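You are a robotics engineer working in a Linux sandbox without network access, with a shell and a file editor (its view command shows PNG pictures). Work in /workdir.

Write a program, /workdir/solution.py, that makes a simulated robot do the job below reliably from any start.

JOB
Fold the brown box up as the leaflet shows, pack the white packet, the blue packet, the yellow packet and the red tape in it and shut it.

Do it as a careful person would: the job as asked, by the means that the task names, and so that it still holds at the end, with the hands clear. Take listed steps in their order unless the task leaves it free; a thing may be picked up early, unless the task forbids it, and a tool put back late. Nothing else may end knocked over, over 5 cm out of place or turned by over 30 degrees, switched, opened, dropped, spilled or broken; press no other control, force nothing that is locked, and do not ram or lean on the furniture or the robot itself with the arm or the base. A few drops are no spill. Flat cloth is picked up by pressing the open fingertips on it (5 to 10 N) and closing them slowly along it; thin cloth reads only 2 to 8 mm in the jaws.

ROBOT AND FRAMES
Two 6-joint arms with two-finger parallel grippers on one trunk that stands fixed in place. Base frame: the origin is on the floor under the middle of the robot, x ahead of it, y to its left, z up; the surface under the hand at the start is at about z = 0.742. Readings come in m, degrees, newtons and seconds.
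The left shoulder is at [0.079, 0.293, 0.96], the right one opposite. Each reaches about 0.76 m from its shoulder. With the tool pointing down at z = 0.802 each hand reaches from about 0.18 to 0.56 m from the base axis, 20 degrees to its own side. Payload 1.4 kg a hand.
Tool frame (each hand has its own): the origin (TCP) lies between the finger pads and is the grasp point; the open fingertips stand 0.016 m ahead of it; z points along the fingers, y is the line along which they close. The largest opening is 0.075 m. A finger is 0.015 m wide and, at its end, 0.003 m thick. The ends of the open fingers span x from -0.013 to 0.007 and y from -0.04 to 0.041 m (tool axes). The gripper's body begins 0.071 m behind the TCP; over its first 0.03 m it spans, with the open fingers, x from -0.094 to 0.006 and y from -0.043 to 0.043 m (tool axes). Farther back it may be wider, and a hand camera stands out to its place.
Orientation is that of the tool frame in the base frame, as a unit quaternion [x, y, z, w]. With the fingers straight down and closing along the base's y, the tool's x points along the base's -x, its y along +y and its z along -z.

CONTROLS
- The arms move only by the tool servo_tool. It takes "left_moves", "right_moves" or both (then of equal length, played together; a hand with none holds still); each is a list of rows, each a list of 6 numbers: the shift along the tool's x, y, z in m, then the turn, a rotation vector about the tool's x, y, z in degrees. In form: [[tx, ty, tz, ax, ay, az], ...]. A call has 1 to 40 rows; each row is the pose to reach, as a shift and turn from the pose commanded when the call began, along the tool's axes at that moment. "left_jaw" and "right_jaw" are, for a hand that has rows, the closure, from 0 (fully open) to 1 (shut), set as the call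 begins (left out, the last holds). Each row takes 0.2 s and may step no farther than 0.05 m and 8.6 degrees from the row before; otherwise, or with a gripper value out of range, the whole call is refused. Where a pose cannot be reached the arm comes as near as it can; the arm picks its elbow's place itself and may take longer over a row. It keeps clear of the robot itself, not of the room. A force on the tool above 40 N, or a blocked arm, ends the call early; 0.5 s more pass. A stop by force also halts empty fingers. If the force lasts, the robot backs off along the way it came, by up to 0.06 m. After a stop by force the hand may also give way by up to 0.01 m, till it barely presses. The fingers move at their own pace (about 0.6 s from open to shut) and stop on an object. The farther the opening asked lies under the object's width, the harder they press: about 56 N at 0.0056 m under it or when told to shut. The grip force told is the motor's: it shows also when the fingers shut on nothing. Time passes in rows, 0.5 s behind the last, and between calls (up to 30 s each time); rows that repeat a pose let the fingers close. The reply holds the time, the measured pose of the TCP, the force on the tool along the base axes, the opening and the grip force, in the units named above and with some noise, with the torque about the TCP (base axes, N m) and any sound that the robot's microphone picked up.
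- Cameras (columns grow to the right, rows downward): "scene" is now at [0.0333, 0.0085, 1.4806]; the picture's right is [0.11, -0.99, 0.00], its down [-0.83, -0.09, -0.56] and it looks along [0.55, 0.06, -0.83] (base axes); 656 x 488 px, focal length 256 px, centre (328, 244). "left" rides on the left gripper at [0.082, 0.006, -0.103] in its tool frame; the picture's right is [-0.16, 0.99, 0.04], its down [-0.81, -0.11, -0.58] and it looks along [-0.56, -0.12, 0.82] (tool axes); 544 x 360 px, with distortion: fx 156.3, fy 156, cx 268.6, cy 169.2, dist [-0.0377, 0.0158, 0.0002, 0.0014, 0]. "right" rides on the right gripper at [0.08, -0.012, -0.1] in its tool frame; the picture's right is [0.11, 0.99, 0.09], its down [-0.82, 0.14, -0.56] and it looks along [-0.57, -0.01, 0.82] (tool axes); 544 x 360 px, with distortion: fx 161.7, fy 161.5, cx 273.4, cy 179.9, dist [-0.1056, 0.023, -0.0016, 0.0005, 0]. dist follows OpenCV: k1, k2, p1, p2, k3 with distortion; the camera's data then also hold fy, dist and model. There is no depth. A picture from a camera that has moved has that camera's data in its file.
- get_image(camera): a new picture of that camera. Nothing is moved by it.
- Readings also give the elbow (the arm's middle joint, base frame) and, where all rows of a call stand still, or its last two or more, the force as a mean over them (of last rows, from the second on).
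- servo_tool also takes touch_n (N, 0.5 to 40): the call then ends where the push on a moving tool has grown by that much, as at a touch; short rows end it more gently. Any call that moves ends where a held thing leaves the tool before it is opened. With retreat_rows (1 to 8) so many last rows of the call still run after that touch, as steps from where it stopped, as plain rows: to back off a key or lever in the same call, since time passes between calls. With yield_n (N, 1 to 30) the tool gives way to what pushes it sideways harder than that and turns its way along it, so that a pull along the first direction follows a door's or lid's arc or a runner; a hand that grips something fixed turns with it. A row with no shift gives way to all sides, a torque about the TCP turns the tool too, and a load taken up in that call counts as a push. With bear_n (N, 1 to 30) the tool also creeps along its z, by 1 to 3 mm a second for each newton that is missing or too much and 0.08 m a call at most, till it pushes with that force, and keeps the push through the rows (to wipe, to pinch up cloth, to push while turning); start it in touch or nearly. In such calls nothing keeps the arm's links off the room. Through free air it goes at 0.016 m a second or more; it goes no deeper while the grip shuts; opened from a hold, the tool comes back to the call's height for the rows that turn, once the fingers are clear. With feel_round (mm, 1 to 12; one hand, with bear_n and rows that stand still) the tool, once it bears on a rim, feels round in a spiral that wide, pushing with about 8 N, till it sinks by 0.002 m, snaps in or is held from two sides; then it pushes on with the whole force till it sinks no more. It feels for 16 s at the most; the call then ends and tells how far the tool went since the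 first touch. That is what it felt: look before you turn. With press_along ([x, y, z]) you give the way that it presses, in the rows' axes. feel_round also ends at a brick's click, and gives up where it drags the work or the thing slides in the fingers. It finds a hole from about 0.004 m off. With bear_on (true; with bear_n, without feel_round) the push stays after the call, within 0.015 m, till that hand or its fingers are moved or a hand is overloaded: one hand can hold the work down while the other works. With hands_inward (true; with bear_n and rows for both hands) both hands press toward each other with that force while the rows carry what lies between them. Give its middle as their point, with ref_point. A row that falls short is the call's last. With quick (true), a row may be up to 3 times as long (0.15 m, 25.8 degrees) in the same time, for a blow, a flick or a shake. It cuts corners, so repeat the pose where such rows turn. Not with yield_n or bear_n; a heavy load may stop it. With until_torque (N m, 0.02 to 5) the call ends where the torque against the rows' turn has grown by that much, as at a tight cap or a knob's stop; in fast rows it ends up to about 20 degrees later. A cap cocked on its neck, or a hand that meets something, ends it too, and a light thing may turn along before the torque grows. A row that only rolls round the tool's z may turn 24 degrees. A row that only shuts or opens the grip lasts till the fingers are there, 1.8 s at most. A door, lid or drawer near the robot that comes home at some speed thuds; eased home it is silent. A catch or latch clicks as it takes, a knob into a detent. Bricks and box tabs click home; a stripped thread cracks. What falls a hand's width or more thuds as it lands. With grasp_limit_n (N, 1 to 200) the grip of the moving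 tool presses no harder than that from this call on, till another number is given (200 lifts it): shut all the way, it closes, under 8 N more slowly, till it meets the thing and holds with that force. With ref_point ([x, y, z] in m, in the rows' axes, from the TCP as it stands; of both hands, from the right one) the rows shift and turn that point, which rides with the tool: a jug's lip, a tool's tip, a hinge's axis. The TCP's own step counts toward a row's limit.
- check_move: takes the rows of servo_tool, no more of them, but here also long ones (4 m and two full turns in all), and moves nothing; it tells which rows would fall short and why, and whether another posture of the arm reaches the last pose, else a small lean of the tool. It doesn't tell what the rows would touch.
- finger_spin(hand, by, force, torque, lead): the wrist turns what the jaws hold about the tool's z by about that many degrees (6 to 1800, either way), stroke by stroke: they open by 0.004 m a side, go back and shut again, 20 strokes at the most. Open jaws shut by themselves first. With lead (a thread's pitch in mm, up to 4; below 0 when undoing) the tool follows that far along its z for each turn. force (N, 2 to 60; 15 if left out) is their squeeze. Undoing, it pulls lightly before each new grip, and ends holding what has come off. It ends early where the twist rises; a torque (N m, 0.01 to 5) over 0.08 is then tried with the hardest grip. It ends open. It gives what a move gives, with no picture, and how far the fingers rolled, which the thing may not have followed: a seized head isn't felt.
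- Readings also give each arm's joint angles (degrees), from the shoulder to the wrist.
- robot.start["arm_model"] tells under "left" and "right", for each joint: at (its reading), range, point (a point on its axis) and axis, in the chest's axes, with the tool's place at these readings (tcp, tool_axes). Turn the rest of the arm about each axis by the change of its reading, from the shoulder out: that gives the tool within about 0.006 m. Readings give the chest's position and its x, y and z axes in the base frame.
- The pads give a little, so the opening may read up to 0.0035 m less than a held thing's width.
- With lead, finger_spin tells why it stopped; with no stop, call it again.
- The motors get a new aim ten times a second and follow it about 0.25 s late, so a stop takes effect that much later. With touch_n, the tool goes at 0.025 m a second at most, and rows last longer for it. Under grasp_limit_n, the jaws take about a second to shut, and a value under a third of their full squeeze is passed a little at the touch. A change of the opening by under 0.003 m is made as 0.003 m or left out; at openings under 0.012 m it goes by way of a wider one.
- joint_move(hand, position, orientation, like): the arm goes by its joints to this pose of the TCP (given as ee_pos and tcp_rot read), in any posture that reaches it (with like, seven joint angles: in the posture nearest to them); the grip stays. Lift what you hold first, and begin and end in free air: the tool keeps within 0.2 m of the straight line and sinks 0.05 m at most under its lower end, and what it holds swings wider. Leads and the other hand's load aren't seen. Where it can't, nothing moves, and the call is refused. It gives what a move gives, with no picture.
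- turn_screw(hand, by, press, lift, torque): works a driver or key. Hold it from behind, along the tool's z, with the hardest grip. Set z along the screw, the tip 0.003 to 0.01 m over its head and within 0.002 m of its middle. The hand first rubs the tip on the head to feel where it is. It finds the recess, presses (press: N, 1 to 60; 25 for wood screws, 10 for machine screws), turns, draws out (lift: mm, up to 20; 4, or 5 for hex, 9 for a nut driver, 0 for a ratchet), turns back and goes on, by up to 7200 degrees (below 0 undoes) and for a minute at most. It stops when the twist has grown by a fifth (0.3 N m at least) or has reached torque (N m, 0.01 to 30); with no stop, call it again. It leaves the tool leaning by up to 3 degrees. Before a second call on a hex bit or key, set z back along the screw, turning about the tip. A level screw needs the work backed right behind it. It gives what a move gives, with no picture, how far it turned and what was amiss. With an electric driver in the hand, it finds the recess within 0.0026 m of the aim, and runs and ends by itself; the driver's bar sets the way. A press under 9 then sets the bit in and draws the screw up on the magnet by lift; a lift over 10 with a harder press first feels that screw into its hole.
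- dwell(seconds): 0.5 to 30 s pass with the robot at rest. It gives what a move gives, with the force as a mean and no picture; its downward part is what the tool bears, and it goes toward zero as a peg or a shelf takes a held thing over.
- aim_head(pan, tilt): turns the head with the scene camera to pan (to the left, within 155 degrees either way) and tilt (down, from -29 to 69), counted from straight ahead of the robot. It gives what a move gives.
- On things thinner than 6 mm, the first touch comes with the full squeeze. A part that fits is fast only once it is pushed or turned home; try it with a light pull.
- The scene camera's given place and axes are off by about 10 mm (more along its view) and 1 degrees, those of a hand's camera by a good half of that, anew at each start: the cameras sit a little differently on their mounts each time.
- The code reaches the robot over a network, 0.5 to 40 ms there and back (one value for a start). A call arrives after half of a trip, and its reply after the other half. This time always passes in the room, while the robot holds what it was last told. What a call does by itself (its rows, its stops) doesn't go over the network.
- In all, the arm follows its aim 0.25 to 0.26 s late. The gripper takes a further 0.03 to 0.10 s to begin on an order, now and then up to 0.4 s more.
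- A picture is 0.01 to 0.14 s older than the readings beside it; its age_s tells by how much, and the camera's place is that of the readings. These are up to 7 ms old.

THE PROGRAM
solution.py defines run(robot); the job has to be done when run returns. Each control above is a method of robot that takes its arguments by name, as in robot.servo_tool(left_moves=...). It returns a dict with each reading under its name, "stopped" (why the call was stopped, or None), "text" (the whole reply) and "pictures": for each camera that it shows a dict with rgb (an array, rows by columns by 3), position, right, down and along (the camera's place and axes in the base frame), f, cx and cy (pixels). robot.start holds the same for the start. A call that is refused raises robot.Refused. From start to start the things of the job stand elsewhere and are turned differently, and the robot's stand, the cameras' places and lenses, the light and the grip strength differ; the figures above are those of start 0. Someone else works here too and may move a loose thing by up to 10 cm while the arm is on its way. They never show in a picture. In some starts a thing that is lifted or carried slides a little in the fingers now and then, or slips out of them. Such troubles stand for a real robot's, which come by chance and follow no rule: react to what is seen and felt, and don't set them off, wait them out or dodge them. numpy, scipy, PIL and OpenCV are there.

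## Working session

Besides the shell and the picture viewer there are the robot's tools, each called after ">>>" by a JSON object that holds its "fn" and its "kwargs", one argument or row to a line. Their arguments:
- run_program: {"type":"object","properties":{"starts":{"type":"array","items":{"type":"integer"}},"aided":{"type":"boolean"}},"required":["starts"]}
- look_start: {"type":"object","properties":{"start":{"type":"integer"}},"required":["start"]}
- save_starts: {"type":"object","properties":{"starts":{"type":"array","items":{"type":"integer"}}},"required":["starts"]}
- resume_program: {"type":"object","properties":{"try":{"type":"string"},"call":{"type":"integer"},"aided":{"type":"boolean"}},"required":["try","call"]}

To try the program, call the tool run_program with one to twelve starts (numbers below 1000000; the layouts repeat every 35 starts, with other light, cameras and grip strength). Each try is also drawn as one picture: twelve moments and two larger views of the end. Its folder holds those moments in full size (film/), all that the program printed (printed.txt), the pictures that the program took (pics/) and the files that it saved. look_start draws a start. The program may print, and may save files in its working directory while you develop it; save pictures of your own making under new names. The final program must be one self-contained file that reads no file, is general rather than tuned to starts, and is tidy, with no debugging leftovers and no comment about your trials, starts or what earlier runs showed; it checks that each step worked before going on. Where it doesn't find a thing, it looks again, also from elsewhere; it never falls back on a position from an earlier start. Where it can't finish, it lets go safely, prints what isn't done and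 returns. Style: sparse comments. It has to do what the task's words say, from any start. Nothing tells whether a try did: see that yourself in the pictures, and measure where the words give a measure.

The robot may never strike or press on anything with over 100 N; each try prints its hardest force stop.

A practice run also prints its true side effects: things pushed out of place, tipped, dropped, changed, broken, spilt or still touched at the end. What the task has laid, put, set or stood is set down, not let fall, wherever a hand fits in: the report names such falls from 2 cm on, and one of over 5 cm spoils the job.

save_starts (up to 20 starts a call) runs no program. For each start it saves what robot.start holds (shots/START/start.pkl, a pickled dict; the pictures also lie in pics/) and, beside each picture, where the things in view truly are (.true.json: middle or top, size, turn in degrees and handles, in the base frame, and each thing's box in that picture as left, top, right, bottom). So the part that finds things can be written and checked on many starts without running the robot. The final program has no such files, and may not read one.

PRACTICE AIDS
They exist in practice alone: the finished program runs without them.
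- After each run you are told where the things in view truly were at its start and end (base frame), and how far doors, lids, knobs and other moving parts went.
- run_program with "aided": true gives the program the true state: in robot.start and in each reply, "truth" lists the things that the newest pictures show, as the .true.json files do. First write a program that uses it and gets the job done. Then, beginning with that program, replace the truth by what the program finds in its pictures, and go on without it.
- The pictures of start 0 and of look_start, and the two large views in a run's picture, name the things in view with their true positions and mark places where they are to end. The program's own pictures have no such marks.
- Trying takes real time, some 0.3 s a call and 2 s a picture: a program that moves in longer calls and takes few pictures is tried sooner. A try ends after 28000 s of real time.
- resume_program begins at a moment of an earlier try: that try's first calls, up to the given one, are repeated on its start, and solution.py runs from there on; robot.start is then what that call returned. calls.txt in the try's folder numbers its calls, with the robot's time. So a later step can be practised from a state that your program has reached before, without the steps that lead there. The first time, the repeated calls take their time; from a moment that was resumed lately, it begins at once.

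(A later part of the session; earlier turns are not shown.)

>>> {"fn": "run_program", "kwargs": {
  "starts": [210,226,227,239,243,241,213,218,221,223],
  "aided": true
}}

```text
start 210: the program ran to its end; ended at 1777 s after 838 calls; force stops 0; side effects: none; picture: runs/103_start210/film.png
truly, at the start (base frame, m): brown box middle [0.477, -0.112, 0.743], turned -168.0 degrees; white packet middle [0.636, 0.15, 0.753], turned -162.0 degrees; brown box inside top [0.477, -0.113, 0.745], turned -168.0 degrees; blue packet middle [0.384, 0.172, 0.752], turned 8.0 degrees; yellow packet middle [0.716, 0.171, 0.752], turned 163.0 degrees; red tape middle [0.513, 0.161, 0.751], turned -162.0 degrees; brown box right side middle [0.362, -0.136, 0.743], turned to 0.0 degrees (shut 90.0, open 0.0); brown box right front ear middle [0.337, -0.016, 0.743], turned to -0.0 degrees (shut 90.0, open 0.0); brown box front wall middle [0.451, 0.008, 0.743], turned to -0.0 degrees (shut 90.0, open 0.0); brown box wall top middle [0.446, 0.036, 0.743], turned to -0.0 degrees (shut 90.0, open 0.0); brown box right back ear middle [0.387, -0.255, 0.743], turned to 0.0 degrees (shut 90.0, open 0.0); brown box inner wall middle [0.44, 0.064, 0.743], turned to 0.0 degrees (shut 90.0, open 0.0); large buffing wheel middle [0.311, 0.322, 0.749], turned -113.0 degrees; medium buffing wheel middle [0.198, 0.311, 0.749], turned -28.0 degrees; brown box back wall middle [0.502, -0.231, 0.743], turned to -0.0 degrees (shut 90.0, open 0.0); brown box left side middle [0.591, -0.088, 0.743], turned to 0.0 degrees (shut 90.0, open 0.0)
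truly, at the end (base frame, m): polishing case middle [0.274, 0.587, 0.779], turned -86.0 degrees; medium buffing wheel middle [0.198, 0.311, 0.749], turned -28.0 degrees; large buffing wheel middle [0.311, 0.322, 0.749], turned -113.0 degrees; white polish bar middle [0.463, 0.528, 0.754], turned -84.0 degrees; brown polish bar middle [0.468, 0.471, 0.754], turned -82.0 degrees; oil bottle middle [0.478, 0.419, 0.78], turned -70.0 degrees; green polish bar middle [0.482, 0.585, 0.754], turned -76.0 degrees; small buffing wheel middle [0.431, 0.339, 0.749], turned -111.0 degrees; wax tin middle [0.475, 0.672, 0.755], turned -41.0 degrees
truly, parts that move: brown box right side turns from 90 (shut) to 0 (open) degrees: 0 at the start, 0 to 144.4 on the way, 90.1 at the end; brown box right front ear turns from 90 (shut) to 0 (open) degrees: -0 at the start, -18.2 to 150.5 on the way, 89.6 at the end; brown box front wall turns from 90 (shut) to 0 (open) degrees: -0 at the start, -0.7 to 91.2 on the way, 89.5 at the end; brown box wall top turns from 90 (shut) to 0 (open) degrees: -0 at the start, -0.1 to 98.2 on the way, 94.5 at the end; brown box right back ear turns from 90 (shut) to 0 (open) degrees: 0 at the start, -18.5 to 156.6 on the way, 89.5 at the end; brown box inner wall turns from 90 (shut) to 0 (open) degrees: 0 at the start, 0 to 110.5 on the way, 84.7 at the end; brown box back wall turns from 90 (shut) to 0 (open) degrees: -0 at the start, -0.6 to 90.5 on the way, 87.7 at the end; brown box left side turns from 90 (shut) to 0 (open) degrees: 0 at the start, 0 to 148.2 on the way, 89.7 at the end

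start 226: the program ran to its end; ended at 1885 s after 817 calls; force stops 1, the hardest at 40 N; side effects: none; picture: runs/103_start226/film.png
truly, at the start (base frame, m): brown box middle [0.315, -0.138, 0.736], turned 146.0 degrees; white packet middle [0.426, 0.205, 0.746], turned -108.0 degrees; brown box inside top [0.314, -0.14, 0.738], turned 146.0 degrees; blue packet middle [0.469, 0.127, 0.745], turned -112.0 degrees; yellow packet middle [0.369, 0.112, 0.745], turned 29.0 degrees; red tape middle [0.547, 0.008, 0.744], turned 51.0 degrees; brown box front wall middle [0.384, -0.037, 0.736], turned to -0.0 degrees (shut 90.0, open 0.0); brown box right side middle [0.218, -0.072, 0.736], turned to 0.0 degrees (shut 90.0, open 0.0); brown box wall top middle [0.4, -0.014, 0.736], turned to -0.0 degrees (shut 90.0, open 0.0); brown box left side middle [0.411, -0.204, 0.736], turned to 0.0 degrees (shut 90.0, open 0.0); brown box right front ear middle [0.287, 0.029, 0.736], turned to -0.0 degrees (shut 90.0, open 0.0); brown box inner wall middle [0.416, 0.01, 0.736], turned to 0.0 degrees (shut 90.0, open 0.0); brown box back wall middle [0.246, -0.239, 0.736], turned to -0.0 degrees (shut 90.0, open 0.0); brown box left front ear middle [0.48, -0.103, 0.736], turned to -0.0 degrees (shut 90.0, open 0.0); brown box right back ear middle [0.149, -0.173, 0.736], turned to 0.0 degrees (shut 90.0, open 0.0); large buffing wheel middle [0.476, 0.294, 0.742], turned -151.0 degrees
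truly, at the end (base frame, m): brown box middle [0.483, 0.026, 0.737], turned 150.0 degrees; white packet middle [0.23, -0.096, 0.746], turned 111.0 degrees; brown box inside top [0.482, 0.025, 0.738], turned 150.0 degrees; blue packet middle [0.635, -0.066, 0.745], turned 172.0 degrees; yellow packet middle [0.369, 0.112, 0.745], turned 28.0 degrees; red tape middle [0.297, -0.493, 0.744], turned 80.0 degrees; medium buffing wheel middle [0.418, 0.386, 0.742], turned -97.0 degrees; brown box lid flap middle [0.309, -0.27, 0.753], turned to 49.9 degrees (shut 90.0, open 0.0); box leaflet middle [0.516, -0.336, 0.868], turned -128.0 degrees; large buffing wheel middle [0.476, 0.294, 0.742], turned -151.0 degrees
truly, parts that move: brown box front wall turns from 90 (shut) to 0 (open) degrees: -0 at the start, -0.1 to 90.6 on the way, 89.5 at the end; brown box right side turns from 90 (shut) to 0 (open) degrees: 0 at the start, 0 to 145 on the way, 90.1 at the end; brown box wall top turns from 90 (shut) to 0 (open) degrees: -0 at the start, -0.1 to 98.2 on the way, 94 at the end; brown box left side turns from 90 (shut) to 0 (open) degrees: 0 at the start, 0 to 144.1 on the way, 89.7 at the end; brown box right front ear turns from 90 (shut) to 0 (open) degrees: -0 at the start, -19.8 to 150.5 on the way, 89.6 at the end; brown box inner wall turns from 90 (shut) to 0 (open) degrees: 0 at the start, 0 to 109 on the way, 85.2 at the end; brown box back wall turns from 90 (shut) to 0 (open) degrees: -0 at the start, -0.2 to 0.1 on the way, -0 at the end; brown box left front ear turns from 90 (shut) to 0 (open) degrees: -0 at the start, -17.7 to 152.3 on the way, 89.6 at the end
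Not done: fold its lid, pack it, shut it (no hand gets at the lid).

start 227: the program ran to its end; ended at 1732 s after 740 calls; force stops 0; side effects: none; picture: runs/103_start227/film.png
truly, at the start (base frame, m): brown box middle [0.442, -0.321, 0.741], turned 169.0 degrees; white packet middle [0.45, -0.027, 0.751], turned -26.0 degrees; brown box inside top [0.442, -0.322, 0.743], turned 169.0 degrees; blue packet middle [0.354, -0.093, 0.75], turned 155.0 degrees; yellow packet middle [0.538, 0.043, 0.75], turned -180.0 degrees; red tape middle [0.664, -0.023, 0.749], turned -11.0 degrees; brown box right side middle [0.327, -0.299, 0.741], turned to 0.0 degrees (shut 90.0, open 0.0); brown box right front ear middle [0.35, -0.178, 0.741], turned to -0.0 degrees (shut 90.0, open 0.0); polishing case middle [0.345, 0.413, 0.777], turned -94.0 degrees; brown box front wall middle [0.465, -0.201, 0.741], turned to -0.0 degrees (shut 90.0, open 0.0); brown box wall top middle [0.47, -0.172, 0.741], turned to -0.0 degrees (shut 90.0, open 0.0); brown box right back ear middle [0.304, -0.418, 0.741], turned to 0.0 degrees (shut 90.0, open 0.0); brown box inner wall middle [0.475, -0.144, 0.741], turned to 0.0 degrees (shut 90.0, open 0.0); brown box back wall middle [0.419, -0.441, 0.741], turned to -0.0 degrees (shut 90.0, open 0.0); brown box left side middle [0.557, -0.343, 0.741], turned to 0.0 degrees (shut 90.0, open 0.0); brown box left front ear middle [0.58, -0.222, 0.741], turned to -0.0 degrees (shut 90.0, open 0.0)
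truly, at the end (base frame, m): brown box middle [0.414, -0.056, 0.741], turned 177.0 degrees; white packet middle [0.586, -0.067, 0.751], turned 27.0 degrees; brown box inside top [0.414, -0.057, 0.743], turned 177.0 degrees; blue packet middle [0.622, 0.029, 0.75], turned 176.0 degrees; yellow packet middle [0.585, -0.141, 0.75], turned -153.0 degrees; red tape middle [0.664, -0.023, 0.749], turned -11.0 degrees; brown box lid flap middle [0.4, -0.303, 0.935], turned to 55.0 degrees (shut 90.0, open 0.0); polishing case middle [0.345, 0.413, 0.777], turned -94.0 degrees; brown box right lid wing middle [0.319, -0.232, 0.86], turned to 96.5 degrees (shut 90.0, open 0.0); brown box lid middle [0.403, -0.25, 0.844], turned to 9.9 degrees (shut 90.0, open 0.0); brown box left lid wing middle [0.488, -0.241, 0.86], turned to 97.5 degrees (shut 90.0, open 0.0); white polish bar middle [0.519, 0.384, 0.752], turned -92.0 degrees; wax tin middle [0.552, 0.541, 0.753], turned -34.0 degrees; green polish bar middle [0.553, 0.466, 0.752], turned -67.0 degrees; medium buffing wheel middle [0.257, 0.17, 0.747], turned -70.0 degrees
truly, parts that move: brown box right side turns from 90 (shut) to 0 (open) degrees: 0 at the start, 0 to 146.5 on the way, 89.7 at the end; brown box right front ear turns from 90 (shut) to 0 (open) degrees: -0 at the start, -23.6 to 151.6 on the way, 89.6 at the end; brown box front wall turns from 90 (shut) to 0 (open) degrees: -0 at the start, -0.6 to 90.5 on the way, 89.5 at the end; brown box wall top turns from 90 (shut) to 0 (open) degrees: -0 at the start, -0 to 98.1 on the way, 80.5 at the end; brown box right back ear turns from 90 (shut) to 0 (open) degrees: 0 at the start, -23.9 to 148.9 on the way, 88 at the end; brown box inner wall turns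 from 90 (shut) to 0 (open) degrees: 0 at the start, 0 to 106.9 on the way, 98.6 at the end; brown box back wall turns from 90 (shut) to 0 (open) degrees: -0 at the start, -0.4 to 40.2 on the way, 40.2 at the end; brown box left side turns from 90 (shut) to 0 (open) degrees: 0 at the start, 0 to 149.5 on the way, 88.7 at the end
Not done: pack it, shut it (the things don't get into the box).

start 239: the program ran to its end; ended at 2036 s after 976 calls; force stops 0; side effects: none; picture: runs/103_start239/film.png
truly, at the start (base frame, m): brown box middle [0.525, -0.228, 0.735], turned 160.0 degrees; white packet middle [0.458, 0.078, 0.744], turned -85.0 degrees; brown box inside top [0.524, -0.229, 0.736], turned 160.0 degrees; blue packet middle [0.414, 0.005, 0.744], turned 2.0 degrees; yellow packet middle [0.748, 0.073, 0.743], turned 3.0 degrees; red tape middle [0.532, 0.077, 0.743], turned -22.0 degrees; polishing case middle [0.316, 0.473, 0.77], turned -85.0 degrees; brown box right side middle [0.415, -0.187, 0.735], turned to 0.0 degrees (shut 90.0, open 0.0); brown box right back ear middle [0.373, -0.302, 0.735], turned to 0.0 degrees (shut 90.0, open 0.0); white polish bar middle [0.492, 0.471, 0.745], turned -83.0 degrees; brown box right front ear middle [0.457, -0.072, 0.735], turned to -0.0 degrees (shut 90.0, open 0.0); wax tin middle [0.501, 0.613, 0.746], turned -93.0 degrees; brown polish bar middle [0.513, 0.418, 0.745], turned -84.0 degrees; green polish bar middle [0.534, 0.535, 0.745], turned -68.0 degrees; brown box back wall middle [0.483, -0.342, 0.735], turned to -0.0 degrees (shut 90.0, open 0.0); brown box right lid wing middle [0.341, -0.419, 0.735], turned to 0.0 degrees (shut 90.0, open 0.0)
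truly, at the end (base frame, m): brown box middle [0.478, -0.055, 0.735], turned 177.0 degrees; polishing case middle [0.316, 0.473, 0.77], turned -85.0 degrees; white polish bar middle [0.492, 0.471, 0.745], turned -83.0 degrees; medium buffing wheel middle [0.287, 0.237, 0.74], turned -76.0 degrees; wax tin middle [0.501, 0.613, 0.746], turned -93.0 degrees; brown polish bar middle [0.513, 0.418, 0.745], turned -84.0 degrees; green polish bar middle [0.534, 0.535, 0.745], turned -68.0 degrees; large buffing wheel middle [0.365, 0.23, 0.74], turned -86.0 degrees
truly, parts that move: brown box right side turns from 90 (shut) to 0 (open) degrees: 0 at the start, 0 to 143.3 on the way, 90.1 at the end; brown box right back ear turns from 90 (shut) to 0 (open) degrees: 0 at the start, -15 to 155.3 on the way, 89.5 at the end; brown box right front ear turns from 90 (shut) to 0 (open) degrees: -0 at the start, -14.7 to 156.1 on the way, 89.6 at the end; brown box back wall turns from 90 (shut) to 0 (open) degrees: -0 at the start, -0.6 to 90.5 on the way, 87.7 at the end; brown box right lid wing turns from 90 (shut) to 0 (open) degrees: 0 at the start, 0 to 160.3 on the way, 94.4 at the end; brown box front wall turns from 90 (shut) to 0 (open) degrees: -0 at the start, -0.1 to 91.6 on the way, 89.5 at the end; brown box wall top turns from 90 (shut) to 0 (open) degrees: -0 at the start, -0.1 to 98 on the way, 80.7 at the end; brown box lid turns from 90 (shut) to 0 (open) degrees: 0 at the start, -3.6 to 94.4 on the way, 94.4 at the end

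start 243: the program ran to its end; ended at 59 s after 33 calls; force stops 0; side effects: none; picture: runs/103_start243/film.png
truly, at the start (base frame, m): brown box middle [0.337, -0.055, 0.748], turned 137.0 degrees; white packet middle [0.511, 0.249, 0.757], turned 28.0 degrees; brown box inside top [0.336, -0.056, 0.749], turned 137.0 degrees; blue packet middle [0.705, -0.054, 0.757], turned -91.0 degrees; yellow packet middle [0.588, -0.039, 0.756], turned -139.0 degrees; red tape middle [0.555, 0.074, 0.756], turned 147.0 degrees; brown box right front ear middle [0.335, 0.115, 0.748], turned to -0.0 degrees (shut 90.0, open 0.0); brown box back wall middle [0.253, -0.144, 0.748], turned to -0.0 degrees (shut 90.0, open 0.0); brown box left side middle [0.422, -0.135, 0.748], turned to 0.0 degrees (shut 90.0, open 0.0); brown box right side middle [0.251, 0.025, 0.748], turned to -0.0 degrees (shut 90.0, open 0.0); brown box left back ear middle [0.339, -0.224, 0.748], turned to 0.0 degrees (shut 90.0, open 0.0); brown box right back ear middle [0.168, -0.064, 0.748], turned to 0.0 degrees (shut 90.0, open 0.0); brown box front wall middle [0.42, 0.035, 0.748], turned to -0.0 degrees (shut 90.0, open 0.0); brown box wall top middle [0.44, 0.056, 0.748], turned to -0.0 degrees (shut 90.0, open 0.0); brown box inner wall middle [0.459, 0.077, 0.748], turned to 0.0 degrees (shut 90.0, open 0.0); brown box lid middle [0.173, -0.23, 0.748], turned to 0.0 degrees (shut 90.0, open 0.0)
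truly, at the end (base frame, m): brown box middle [0.337, -0.055, 0.748], turned 137.0 degrees; white packet middle [0.511, 0.249, 0.757], turned 28.0 degrees; brown box inside top [0.336, -0.056, 0.749], turned 137.0 degrees; blue packet middle [0.705, -0.054, 0.757], turned -91.0 degrees; yellow packet middle [0.588, -0.039, 0.756], turned -139.0 degrees; red tape middle [0.555, 0.074, 0.756], turned 147.0 degrees; brown box left lid wing middle [0.249, -0.305, 0.748], turned to 0.0 degrees (shut 90.0, open 0.0); medium buffing wheel middle [0.456, 0.418, 0.753], turned -125.0 degrees; brown box lid middle [0.173, -0.23, 0.748], turned to 0.0 degrees (shut 90.0, open 0.0); battery cell middle [-0.111, -0.696, 0.785], turned 50.0 degrees; battery cell middle [-0.145, -0.667, 0.785], turned 50.0 degrees; brown box left back ear middle [0.339, -0.224, 0.748], turned to 0.0 degrees (shut 90.0, open 0.0); battery cell middle [-0.178, -0.639, 0.785], turned 50.0 degrees
truly, parts that move: brown box right front ear turns from 90 (shut) to 0 (open) degrees: -0 at the start, -0 to -0 on the way, -0 at the end; brown box back wall turns from 90 (shut) to 0 (open) degrees: -0 at the start, -0 to -0 on the way, -0 at the end; brown box left side turns from 90 (shut) to 0 (open) degrees: 0 at the start, 0 to 0 on the way, 0 at the end; brown box right side turns from 90 (shut) to 0 (open) degrees: -0 at the start, -0 to -0 on the way, -0 at the end; brown box left back ear turns from 90 (shut) to 0 (open) degrees: 0 at the start, 0 to 0 on the way, 0 at the end; brown box right back ear turns from 90 (shut) to 0 (open) degrees: 0 at the start, 0 to 0 on the way, 0 at the end; brown box front wall turns from 90 (shut) to 0 (open) degrees: -0 at the start, -0 to -0 on the way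, -0 at the end; brown box wall top turns from 90 (shut) to 0 (open) degrees: -0 at the start, -0 to -0 on the way, -0 at the end
Not done: find the box, fold its walls, fold its lid, pack it, shut it (it found no way there; nothing moved).

start 241: the program ran to its end; ended at 1865 s after 847 calls; force stops 1, the hardest at 40 N; side effects: none; picture: runs/103_start241/film.png
truly, at the start (base frame, m): brown box middle [0.369, -0.142, 0.739], turned 179.0 degrees; white packet middle [0.291, 0.138, 0.748], turned 76.0 degrees; brown box inside top [0.369, -0.144, 0.74], turned 179.0 degrees; blue packet middle [0.643, 0.164, 0.748], turned -36.0 degrees; yellow packet middle [0.46, 0.133, 0.747], turned 175.0 degrees; red tape middle [0.373, 0.184, 0.747], turned -1.0 degrees; brown box right side middle [0.252, -0.14, 0.739], turned to 0.0 degrees (shut 90.0, open 0.0); small buffing wheel middle [0.4, 0.292, 0.744], turned -64.0 degrees; brown box front wall middle [0.372, -0.02, 0.739], turned to -0.0 degrees (shut 90.0, open 0.0); brown box right front ear middle [0.255, -0.017, 0.739], turned to -0.0 degrees (shut 90.0, open 0.0); large buffing wheel middle [0.273, 0.307, 0.744], turned -81.0 degrees; brown box wall top middle [0.372, 0.009, 0.739], turned to -0.0 degrees (shut 90.0, open 0.0); brown box inner wall middle [0.373, 0.038, 0.739], turned to 0.0 degrees (shut 90.0, open 0.0); knurled nut middle [0.473, 0.304, 0.745], turned 144.0 degrees; brown box back wall middle [0.367, -0.264, 0.739], turned to -0.0 degrees (shut 90.0, open 0.0); brown box right back ear middle [0.25, -0.262, 0.739], turned to 0.0 degrees (shut 90.0, open 0.0)
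truly, at the end (base frame, m): polishing case middle [0.266, 0.56, 0.774], turned -94.0 degrees; medium buffing wheel middle [0.178, 0.329, 0.744], turned -94.0 degrees; large buffing wheel middle [0.273, 0.307, 0.744], turned -81.0 degrees; white polish bar middle [0.439, 0.529, 0.749], turned -92.0 degrees; oil bottle middle [0.451, 0.361, 0.775], turned -153.0 degrees; green polish bar middle [0.45, 0.653, 0.749], turned -64.0 degrees; brown polish bar middle [0.487, 0.453, 0.749], turned -46.0 degrees; small buffing wheel middle [0.4, 0.292, 0.744], turned -64.0 degrees; wax tin middle [0.438, 0.72, 0.75], turned -76.0 degrees; knurled nut middle [0.473, 0.304, 0.745], turned 144.0 degrees
truly, parts that move: brown box right side turns from 90 (shut) to 0 (open) degrees: 0 at the start, 0 to 147.5 on the way, 89.9 at the end; brown box front wall turns from 90 (shut) to 0 (open) degrees: -0 at the start, -0.5 to 90.8 on the way, 89.5 at the end; brown box right front ear turns from 90 (shut) to 0 (open) degrees: -0 at the start, -26.3 to 147.7 on the way, 89.6 at the end; brown box wall top turns from 90 (shut) to 0 (open) degrees: -0 at the start, -0.1 to 98.2 on the way, 80.2 at the end; brown box inner wall turns from 90 (shut) to 0 (open) degrees: 0 at the start, -0.4 to 109.8 on the way, 98.9 at the end; brown box back wall turns from 90 (shut) to 0 (open) degrees: -0 at the start, -0.6 to 90.5 on the way, 87.7 at the end; brown box right back ear turns from 90 (shut) to 0 (open) degrees: 0 at the start, -26.6 to 153.5 on the way, 89.5 at the end; brown box left side turns from 90 (shut) to 0 (open) degrees: 0 at the start, 0 to 151.8 on the way, 89.7 at the end

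start 213: the program ran to its end; ended at 1686 s after 789 calls; force stops 0; side effects: none; picture: runs/103_start213/film.png
truly, at the start (base frame, m): brown box middle [0.469, -0.127, 0.742], turned -176.0 degrees; white packet middle [0.376, 0.218, 0.751], turned -180.0 degrees; brown box inside top [0.469, -0.128, 0.743], turned -176.0 degrees; blue packet middle [0.542, 0.135, 0.751], turned 23.0 degrees; yellow packet middle [0.396, 0.14, 0.75], turned -135.0 degrees; red tape middle [0.661, 0.154, 0.75], turned 43.0 degrees; brown box right side middle [0.352, -0.136, 0.742], turned to 0.0 degrees (shut 90.0, open 0.0); brown box right front ear middle [0.343, -0.014, 0.742], turned to -0.0 degrees (shut 90.0, open 0.0); brown box right back ear middle [0.361, -0.257, 0.742], turned to 0.0 degrees (shut 90.0, open 0.0); small buffing wheel middle [0.36, 0.302, 0.747], turned -87.0 degrees; large buffing wheel middle [0.244, 0.276, 0.747], turned -90.0 degrees; knurled nut middle [0.419, 0.308, 0.748], turned 69.0 degrees; brown box front wall middle [0.459, -0.005, 0.742], turned to -0.0 degrees (shut 90.0, open 0.0); oil bottle middle [0.438, 0.39, 0.778], turned -39.0 degrees; brown box back wall middle [0.478, -0.249, 0.742], turned to -0.0 degrees (shut 90.0, open 0.0); brown box wall top middle [0.457, 0.024, 0.742], turned to -0.0 degrees (shut 90.0, open 0.0)
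truly, at the end (base frame, m): brown box middle [0.421, -0.006, 0.742], turned 173.0 degrees; polishing case middle [0.212, 0.519, 0.777], turned -85.0 degrees; white polish bar middle [0.388, 0.516, 0.752], turned -83.0 degrees; brown polish bar middle [0.403, 0.465, 0.752], turned -88.0 degrees; green polish bar middle [0.415, 0.577, 0.752], turned -74.0 degrees; oil bottle middle [0.438, 0.39, 0.778], turned -39.0 degrees; large buffing wheel middle [0.244, 0.276, 0.747], turned -90.0 degrees; wax tin middle [0.408, 0.678, 0.753], turned -70.0 degrees; small buffing wheel middle [0.36, 0.302, 0.747], turned -87.0 degrees; knurled nut middle [0.419, 0.308, 0.748], turned 69.0 degrees
truly, parts that move: brown box right side turns from 90 (shut) to 0 (open) degrees: 0 at the start, 0 to 140 on the way, 89.8 at the end; brown box right front ear turns from 90 (shut) to 0 (open) degrees: -0 at the start, -8.2 to 149.2 on the way, 89.6 at the end; brown box right back ear turns from 90 (shut) to 0 (open) degrees: 0 at the start, -8.5 to 152.1 on the way, 89.5 at the end; brown box front wall turns from 90 (shut) to 0 (open) degrees: -0 at the start, -0.1 to 91.2 on the way, 89.5 at the end; brown box back wall turns from 90 (shut) to 0 (open) degrees: -0 at the start, -0.7 to 90.5 on the way, 87.7 at the end; brown box wall top turns from 90 (shut) to 0 (open) degrees: -0 at the start, -1.2 to 98 on the way, 94.3 at the end; brown box inner wall turns from 90 (shut) to 0 (open) degrees: 0 at the start, -1.1 to 110.1 on the way, 85 at the end; brown box right lid wing turns from 90 (shut) to 0 (open) degrees: 0 at the start, 0 to 162 on the way, 95.2 at the end

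start 218: the program crashed; ended at 20 s after 10 calls; force stops 0; side effects: none; picture: runs/103_start218/film.png
truly, at the start (base frame, m): brown box middle [0.487, -0.079, 0.742], turned 177.0 degrees; white packet middle [0.372, 0.233, 0.751], turned -66.0 degrees; brown box inside top [0.487, -0.081, 0.743], turned 177.0 degrees; blue packet middle [0.368, 0.155, 0.751], turned -19.0 degrees; yellow packet middle [0.555, 0.274, 0.75], turned 45.0 degrees; red tape middle [0.577, 0.193, 0.75], turned -51.0 degrees; brown box right side middle [0.37, -0.072, 0.742], turned to 0.0 degrees (shut 90.0, open 0.0); brown box right front ear middle [0.378, 0.05, 0.742], turned to -0.0 degrees (shut 90.0, open 0.0); brown box right back ear middle [0.364, -0.194, 0.742], turned to 0.0 degrees (shut 90.0, open 0.0); large buffing wheel middle [0.311, 0.354, 0.747], turned -104.0 degrees; small buffing wheel middle [0.4, 0.339, 0.747], turned -54.0 degrees; medium buffing wheel middle [0.211, 0.359, 0.747], turned -81.0 degrees; oil bottle middle [0.449, 0.413, 0.778], turned -90.0 degrees; brown box front wall middle [0.495, 0.043, 0.742], turned to -0.0 degrees (shut 90.0, open 0.0); brown box back wall middle [0.48, -0.201, 0.742], turned to -0.0 degrees (shut 90.0, open 0.0); brown box wall top middle [0.496, 0.072, 0.742], turned to -0.0 degrees (shut 90.0, open 0.0)
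truly, at the end (base frame, m): brown box middle [0.487, -0.079, 0.742], turned 177.0 degrees; white packet middle [0.372, 0.233, 0.751], turned -66.0 degrees; brown box inside top [0.487, -0.081, 0.743], turned 177.0 degrees; blue packet middle [0.368, 0.155, 0.751], turned -19.0 degrees; yellow packet middle [0.555, 0.274, 0.75], turned 45.0 degrees; red tape middle [0.577, 0.193, 0.75], turned -51.0 degrees; polishing case middle [0.305, 0.602, 0.777], turned -90.0 degrees; medium buffing wheel middle [0.211, 0.359, 0.747], turned -81.0 degrees; large buffing wheel middle [0.311, 0.354, 0.747], turned -104.0 degrees; oil bottle middle [0.449, 0.413, 0.778], turned -90.0 degrees; brown box right lid wing middle [0.366, -0.315, 0.742], turned to 0.0 degrees (shut 90.0, open 0.0); small buffing wheel middle [0.4, 0.339, 0.747], turned -54.0 degrees; brown box lid flap middle [0.467, -0.43, 0.742], turned to 0.0 degrees (shut 90.0, open 0.0); green polish bar middle [0.48, 0.641, 0.752], turned -93.0 degrees; white polish bar middle [0.504, 0.584, 0.752], turned -73.0 degrees; brown polish bar middle [0.519, 0.472, 0.752], turned -114.0 degrees
truly, parts that move: brown box right side turns from 90 (shut) to 0 (open) degrees: 0 at the start, 0 to 0 on the way, 0 at the end; brown box right front ear turns from 90 (shut) to 0 (open) degrees: -0 at the start, -0 to -0 on the way, -0 at the end; brown box right back ear turns from 90 (shut) to 0 (open) degrees: 0 at the start, 0 to 0 on the way, 0 at the end; brown box front wall turns from 90 (shut) to 0 (open) degrees: -0 at the start, -0 to -0 on the way, -0 at the end; brown box back wall turns from 90 (shut) to 0 (open) degrees: -0 at the start, -0 to -0 on the way, -0 at the end; brown box wall top turns from 90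 (shut) to 0 (open) degrees: -0 at the start, -0 to -0 on the way, -0 at the end; brown box right lid wing turns from 90 (shut) to 0 (open) degrees: 0 at the start, 0 to 0 on the way, 0 at the end; brown box lid flap turns from 90 (shut) to 0 (open) degrees: 0 at the start, 0 to 0 on the way, 0 at the end
Not done: find the box, fold its walls, fold its lid, pack it, shut it (the box's blank is not in sight).
Traceback (most recent call last):
  File "solution.py", line 2451, in run
    guarded(rig,rig.work)
    ~~~~~~~^^^^^^^^^^^^^^
  File "solution.py", line 2441, in guarded
    save(rig)
    ~~~~^^^^^
  File "solution.py", line 2351, in save
    os.makedirs('st',exist_ok=True); pickle.dump(state_of(rig), open(f'st/{name or rig.robot.calls}.pkl', 'wb'))
                                                 ~~~~~~~~^^^^^
  File "solution.py", line 2348, in state_of
    d['lenses']={k:pack_view(v,0) for k,v in rig.lenses.items()}; d.pop('fault',0); d['box']=(rig.box.pose,rig.box.angles); d['things']={n:(t.pose,t.size) for n,t in rig.things.items()}
                                                                                              ^^^^^^^
AttributeError: 'Dev' object has no attribute 'box'

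start 221: the program ran to its end; ended at 311 s after 144 calls; force stops 0; side effects: none; picture: runs/103_start221/film.png
truly, at the start (base frame, m): brown box middle [0.353, -0.222, 0.737], turned -178.0 degrees; white packet middle [0.469, 0.031, 0.747], turned -86.0 degrees; brown box inside top [0.353, -0.224, 0.739], turned -178.0 degrees; blue packet middle [0.423, 0.141, 0.746], turned -23.0 degrees; yellow packet middle [0.59, 0.116, 0.746], turned 100.0 degrees; red tape middle [0.342, 0.101, 0.745], turned -73.0 degrees; white polish bar middle [0.398, 0.488, 0.748], turned -90.0 degrees; oil bottle middle [0.335, 0.366, 0.774], turned -46.0 degrees; brown box front wall middle [0.348, -0.1, 0.737], turned to -0.0 degrees (shut 90.0, open 0.0); green polish bar middle [0.449, 0.555, 0.748], turned -80.0 degrees; brown polish bar middle [0.446, 0.42, 0.748], turned -59.0 degrees; brown box wall top middle [0.346, -0.071, 0.737], turned to -0.0 degrees (shut 90.0, open 0.0); brown box left side middle [0.47, -0.217, 0.737], turned to 0.0 degrees (shut 90.0, open 0.0); brown box right side middle [0.236, -0.227, 0.737], turned to 0.0 degrees (shut 90.0, open 0.0); polishing case middle [0.208, 0.556, 0.773], turned -97.0 degrees; brown box inner wall middle [0.345, -0.042, 0.737], turned to 0.0 degrees (shut 90.0, open 0.0)
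truly, at the end (base frame, m): brown box middle [0.338, -0.168, 0.737], turned -174.0 degrees; white packet middle [0.469, 0.031, 0.747], turned -86.0 degrees; brown box inside top [0.338, -0.169, 0.739], turned -174.0 degrees; blue packet middle [0.423, 0.141, 0.746], turned -23.0 degrees; yellow packet middle [0.59, 0.116, 0.746], turned 100.0 degrees; red tape middle [0.342, 0.101, 0.745], turned -73.0 degrees; polishing case middle [0.208, 0.556, 0.773], turned -97.0 degrees; brown box right lid wing middle [0.256, -0.42, 0.737], turned to 0.0 degrees (shut 90.0, open 0.0); oil bottle middle [0.335, 0.366, 0.774], turned -46.0 degrees; brown box lid flap middle [0.374, -0.517, 0.737], turned to 0.0 degrees (shut 90.0, open 0.0); white polish bar middle [0.398, 0.488, 0.748], turned -90.0 degrees; brown box lid middle [0.362, -0.406, 0.737], turned to 0.1 degrees (shut 90.0, open 0.0); medium buffing wheel middle [0.181, 0.298, 0.743], turned -137.0 degrees; brown box right back ear middle [0.234, -0.301, 0.738], turned to 0.1 degrees (shut 90.0, open 0.0); large buffing wheel middle [0.261, 0.29, 0.743], turned -118.0 degrees; green polish bar middle [0.449, 0.555, 0.748], turned -80.0 degrees
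truly, parts that move: brown box front wall turns from 90 (shut) to 0 (open) degrees: -0 at the start, -0 to 0.1 on the way, 0 at the end; brown box wall top turns from 90 (shut) to 0 (open) degrees: -0 at the start, -0 to -0 on the way, -0 at the end; brown box left side turns from 90 (shut) to 0 (open) degrees: 0 at the start, 0 to 147 on the way, 86.5 at the end; brown box right side turns from 90 (shut) to 0 (open) degrees: 0 at the start, 0 to 0 on the way, 0 at the end; brown box inner wall turns from 90 (shut) to 0 (open) degrees: 0 at the start, 0 to 0 on the way, 0 at the end; brown box left front ear turns from 90 (shut) to 0 (open) degrees: -0 at the start, -25.2 to -0 on the way, -9.9 at the end; brown box right front ear turns from 90 (shut) to 0 (open) degrees: -0 at the start, -0 to 0.1 on the way, 0.1 at the end; brown box back wall turns from 90 (shut) to 0 (open) degrees: -0 at the start, -0.2 to 0.1 on the way, -0.1 at the end
Not done: fold its walls, fold its lid, pack it, shut it (the box doesn't get to a place where it can be worked on).

start 223: the program ran to its end; ended at 1611 s after 746 calls; force stops 0; side effects: none; picture: runs/103_start223/film.png
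truly, at the start (base frame, m): brown box middle [0.384, -0.126, 0.743], turned 151.0 degrees; white packet middle [0.514, 0.119, 0.752], turned -22.0 degrees; brown box inside top [0.383, -0.128, 0.744], turned 151.0 degrees; blue packet middle [0.305, 0.274, 0.752], turned 91.0 degrees; yellow packet middle [0.329, 0.147, 0.751], turned 64.0 degrees; red tape middle [0.433, 0.222, 0.751], turned 38.0 degrees; brown box right side middle [0.282, -0.07, 0.743], turned to 0.0 degrees (shut 90.0, open 0.0); brown box right back ear middle [0.223, -0.177, 0.743], turned to 0.0 degrees (shut 90.0, open 0.0); brown box back wall middle [0.326, -0.233, 0.743], turned to -0.0 degrees (shut 90.0, open 0.0); brown box right front ear middle [0.341, 0.038, 0.743], turned to -0.0 degrees (shut 90.0, open 0.0); brown box front wall middle [0.443, -0.019, 0.743], turned to -0.0 degrees (shut 90.0, open 0.0); brown box wall top middle [0.457, 0.006, 0.743], turned to -0.0 degrees (shut 90.0, open 0.0); brown box left side middle [0.487, -0.182, 0.743], turned to 0.0 degrees (shut 90.0, open 0.0); brown box inner wall middle [0.471, 0.031, 0.743], turned to -0.0 degrees (shut 90.0, open 0.0); brown box left back ear middle [0.428, -0.289, 0.743], turned to 0.0 degrees (shut 90.0, open 0.0); brown box left front ear middle [0.546, -0.075, 0.743], turned to -0.0 degrees (shut 90.0, open 0.0)
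truly, at the end (base frame, m): brown box middle [0.414, -0.023, 0.743], turned 176.0 degrees; polishing case middle [0.247, 0.59, 0.778], turned -91.0 degrees; large buffing wheel middle [0.256, 0.352, 0.748], turned -91.0 degrees; knurled nut middle [0.395, 0.416, 0.749], turned 54.0 degrees; white polish bar middle [0.421, 0.569, 0.753], turned -89.0 degrees; brown polish bar middle [0.438, 0.506, 0.753], turned -100.0 degrees; oil bottle middle [0.457, 0.439, 0.779], turned -89.0 degrees; green polish bar middle [0.438, 0.643, 0.753], turned -123.0 degrees; small buffing wheel middle [0.399, 0.346, 0.748], turned -96.0 degrees; battery cell middle [0.329, -0.87, 0.78], turned 89.0 degrees
truly, parts that move: brown box right side turns from 90 (shut) to 0 (open) degrees: 0 at the start, 0 to 146.8 on the way, 89.9 at the end; brown box right back ear turns from 90 (shut) to 0 (open) degrees: 0 at the start, -24.7 to 152.5 on the way, 89.5 at the end; brown box back wall turns from 90 (shut) to 0 (open) degrees: -0 at the start, -0.7 to 90.5 on the way, 87.7 at the end; brown box right front ear turns from 90 (shut) to 0 (open) degrees: -0 at the start, -24.4 to 148.8 on the way, 89.6 at the end; brown box front wall turns from 90 (shut) to 0 (open) degrees: -0 at the start, -0 to 90.8 on the way, 89.5 at the end; brown box wall top turns from 90 (shut) to 0 (open) degrees: -0 at the start, -0.1 to 98 on the way, 94.3 at the end; brown box left side turns from 90 (shut) to 0 (open) degrees: 0 at the start, 0 to 149 on the way, 89.7 at the end; brown box inner wall turns from 90 (shut) to 0 (open) degrees: -0 at the start, -0 to 107.3 on the way, 84.8 at the end
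```

```bash
cd /workdir/runs; cat 103_start218/log.txt | cut -c1-200; cat 103_start243/log.txt | cut -c1-250; cat 103_start221/log.txt | sed 's/ [BRWY]=[-0-9,\/]*//g' | awk '/lay_over/{f=1} f' | cut -c1-200
```

```text
blank 0.30
blank 0.32
blank 0.35
END 10 Failed("the box's blank is not in sight") {} [('work', 2305), ('prepare', 2236), ('<genexpr>', 2236), ('survey', 1393), ('find_blank', 1389)]
DONE 10 0
blank 0.44
table 0.84 0.31 [202.7  -0.4 742.    0.    0.  -41. ] [370.    1.7   0.    0.    0.    1. ]
  # 27 servo_tool  ["right hand out of reach, approached as far as the arm can: row 13 (row 13: the arm would meet the robot's body; short by 0.009 m and 1.0 degrees)", 'the right forearm leant on something, up to 22 N']
END 28 Refused('it found no way there; nothing moved') {} [('travel', 1259), ('jump', 981), ('call', 2331), ('call', 68), ('_answer', 54)]
  # 29 servo_tool  ["right hand out of reach, approached as far as the arm can: row 2 (row 2: the arm would meet the robot's body; short by 0.005 m and 0.0 degrees)", 'the right forearm leant on something, up to 21 N']
  # 30 servo_tool  ["right hand out of reach, approached as far as the arm can: row 1 (row 1: the arm would meet the robot's body; short by 0.006 m and 0.0 degrees)", 'the right forearm leant on something, up to 19 N']
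  # 31 servo_tool  ["right hand out of reach, approached as far as the arm can: row 1 (row 1: the arm would meet the robot's body; short by 0.011 m and 0.0 degrees)", 'the right forearm leant on something, up to 19 N']
  # 32 servo_tool  ['the right forearm leant on something, up to 19 N']
DONE 33 59.1
103 lay_over left side 150 r(0,0,0,28)1.0
  107 pinch 6,42,8,42: r -95,1,42 e12,1,3 F0,1,6 o2.2 | box336,-226/-177 Ls=83
  111 held -40,15,-35,18: r -50,2,17 e6,2,-4 F2,1,23 o5.7 | LBe=-26 LFe=-25 Ls=147
  112 back -3,42,-1,42: r -86,-0,42 e2,-0,1 F2,-1,0 o2.2 | box337,-225/-176 LBe=-10 LFe=-10 Ls=94
  116 see2 0.77 Ls=89/86 LFe=-9/-10 LBe=-11/-10
116 drag  r(0,0,0,90)1.0 [ 342.2 -166.3 -174. ]
  124 see2 0.83
  no way no hand gets at the right side {'reach': 404, 'virtual': 380}
  course [ 382.2 -167.7  178. ] ['white packet']
124 carry white packet  l()1.0 l(0,14,14)1.0
  128 see2 0.83
  no way no hand gets at the right side {'reach': 408, 'virtual': 376}
  course [ 382.2 -167.7  178. ] ['white packet']
128 carry white packet  l()1.0 l(0,14,14)1.0
  131 see2 0.84
  131 spot w False fit 0.60 shown 3.1 col -0.13 [-1.7  1.7  0.1]
  no way no hand gets at the right side {'reach': 408, 'virtual': 376}
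  course [ 382.2 -167.7  178. ] ['white packet']
131 carry white packet  l()1.0 l(0,14,14)1.0
  134 see2 0.84
  no way no hand gets at the right side {'reach': 408, 'virtual': 376}
  course [ 382.2 -167.7  178. ] ['white packet']
134 carry white packet  l()1.0 l(0,14,14)1.0
  137 see2 0.84
  137 spot w False fit 0.60 shown 3.1 col -0.13 [-1.7  1.7  0.1]
  no way no hand gets at the right side {'reach': 408, 'virtual': 376}
  course [ 382.2 -167.7  178. ] ['white packet']
137 carry white packet  l()1.0 l(0,14,14)1.0
  140 see2 0.83
END 140 Failed("the box doesn't get to a place where it can be worked on") {} [('work', 2305), ('fold_tray', 2243), ('crease', 2209), ('do', 2174)]
DONE 144 311.4
```

```bash
cd /workdir/runs; grep -E '^[0-9]+ |course|no way|END|SETBACK' 103_start226/log.txt | awk '{k=$2" "$3" "$4; if(k!=p||$2=="drag"||$2=="carry")print; p=k}' | cut -c1-150; echo; awk '/raise_back/{f=1} f' 103_start227/log.txt | sed 's/ [BRWY]=[-0-9,\/]*//g' | cut -c1-150 | head -24
```

```text
77 stroke left side 150 r(0,180,0,30)1.0
  SETBACK the right hand was stopped
132 stroke left side 150 r(0,180,0,30)1.0
154 lay_over left side 150 r(0,180,0,28)1.0
  no way no hand gets at the right side {'reach': 388, 'virtual': 396}
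  course [ 334.6 -166.4  141.7] []
170 drag  r(0,180,0,90)1.0 [ 334.6 -166.4  141.7]
178 stroke right side 150 r(50,0,0,30)0.9
241 lay_over right side 150 r(25,0,0,28)1.0
  no way no hand gets at the left front ear {'reach': 2042, 'touched1': 3, 'leaflet': 4, 'leaflet1': 4, 'things': 1, 'things1': 1, 'virtual': 486, 'ar
  course [ 237.5 -128.   165.7] []
256 drag  r(0,180,0,90)1.0 [ 237.5 -128.   165.7]
271 fold_ear left front ear 150 l(15,90,0)1.0 r(0,-90,20)1.0
  no way no hand gets at the right front ear {'plate0': 40}
  course [ 318.9 -154.   141.7] []
285 drag  r(0,180,0,90)1.0 [ 318.9 -154.   141.7]
294 fold_ear right front ear 150 l(15,90,0)1.0 r(0,45,0)1.0
309 fold_ear left back ear 150 r(15,-90,0)0.5 l(15,0,0)1.0
  no way no hand gets at the right back ear {'plate0': 23, 'reach': 17}
  course [427.5 -48.6 133.7] ['blue packet', 'red tape']
321 carry blue packet  r()0.6 r(180,44,44)0.6
338 carry red tape  r()0.6 r(30,34,34)1.0
355 drag  r(0,180,0,90)1.0 [427.5 -48.6 133.7]
363 fold_ear right back ear 150 r(0,45,0)1.0 l(15,0,0)1.0
384 stroke inner wall 50 l(-22,0,-12,30)1.0
  no way no hand gets at the inner wall {'reach': 128}
  course [408.9 -72.1 141.7] []
402 drag  r(0,180,0,90)1.0 [408.9 -72.1 141.7]
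413 raise_front l(0,0,-24,-36)1.0 r(15,-45,0)1.0
431 crease_top l(-12,0,-20,5)0.9
445 roll_front l(-25,0,-24,-46)1.0 r(30,-90,0)0.7
545 lock_front 0 l(-5,0,90)1.0
554 stroke left wing 165 r(-30,180,0,30)0.5
  no way no hand gets at the right wing {'reach': 368, 'virtual': 188, 'plate0': 4}
  course [480.4 -13.8 141.7] []
625 drag  l(0,0,0,90)1.0 [480.4 -13.8 141.7]
634 stroke right wing 165 r(30,0,12,26)1.0
  course [483.2  22.1 149.7] []
674 drag  l(0,0,0,90)1.0 [483.2  22.1 149.7]
682 stroke right wing 165 r(15,0,0,30)1.0
749 stroke flap 97 r(0,180,0,22)0.8
  no way no hand gets at the lid {'reach': 96, 'things': 4, 'leaflet': 1, 'plate0': 1}
  course [420.4  71.6 165.7] ['white packet', 'yellow packet']
797 carry white packet  l()0.2 l(180,0,0)1.0
  no way no hand gets at the lid {'things1': 17, 'things': 19, 'reach': 3388, 'plate': 8, 'plate4': 216, 'plate3': 384, 'plate2': 297, 'plate1': 259, 
END 813 NoWay('no hand gets at the lid') {'reach': 28944, 'virtual': 16501, 'leaflet0': 48, 'plate0': 285, 'leaflet1': 4, 'plate': 40, 'things5': 130,

534 raise_back r(0,180,30,60)1.0 r(-40,0,180,40)0.8 l(15,-90,-35)0.2
  541 pinch: r 2,340,16 e2,-2,-2 F-0,-0,0 o2.2 | flap=57
  543 drawn: r 2,202,219 e2,-0,-2 F-0,-0,-3 o2.2 | box414,-56/177 flap=58 lid=11
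  548 under: r 40,318,21 e-0,1,-1 F-0,1,1 | flap=55 lid=-3
  550 held: r 41,70,110 e1,6,-3 F0,2,1 | RBe=90 lid=25
  555 see2 0.74 bw=40 lid=10 flap=52
557 carry white packet slots r()0.3 r(0,24,24)0.3
  travel lacks -2.1 4 right [6.8 2.4]
  SETBACK the right arm has no free way
  558 see1 0.78
  559 see1 0.78
  562 see2 0.73
564 carry white packet slots r()0.3 r(0,24,24)0.3
  travel lacks -2.4 4 right [6.8 2.4]
  SETBACK the right arm has no free way
  565 see1 0.78
  566 see1 0.78
  568 see2 0.74
570 carry white packet slots r()0.3 r(0,24,24)0.3
  travel lacks -2.4 4 right [6.8 2.4]
  SETBACK the right arm has no free way
  571 see1 0.78
  572 see1 0.77
  574 see2 0.74
```

```bash
cd /workdir/runs; ls 103_start218/pics 103_start243/pics 103_start243/film | head -70 | tr '\n' ' '; ls 103_start221/pics | tail -20 | tr '\n' ' '; sed -n 24,30p 103_start243/calls.txt
```

```text
103_start218/pics: 000_left.json 000_left.png 000_right.json 000_right.png 000_scene.json 000_scene.png 007_scene.json 007_scene.png 010_scene.json 010_scene.png 013_scene.json 013_scene.png  103_start243/film: 00_0s.png 01_6s.png 02_7s.png 03_19s.png 04_26s.png 05_32s.png 06_32s.png 07_39s.png 08_44s.png 09_51s.png 10_58s.png 11_59s.png  103_start243/pics: 000_left.json 000_left.png 000_right.json 000_right.png 000_scene.json 000_scene.png 007_scene.json 007_scene.png 010_left.json 010_left.png 012_left.json 012_left.png 015_left.json 015_left.png 018_left.json 018_left.png 020_left.json 020_left.png 023_left.json 023_left.png 025_left.json 025_left.png 030_right.json 030_right.png 032_right.json 032_right.png 151_left.json 151_left.png 152_scene.json 152_scene.png 154_left.json 154_left.png 155_scene.json 155_scene.png 157_left.json 157_left.png 158_scene.json 158_scene.png 160_left.json 160_left.png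 161_scene.json 161_scene.png 163_left.json 163_left.png 164_scene.json 164_scene.png 24 44.2 s get_image
25 47.2 s servo_tool
26 47.3 s get_image
27 50.6 s servo_tool
28 51.6 s servo_tool
29 52.3 s servo_tool
30 53.1 s servo_tool
```

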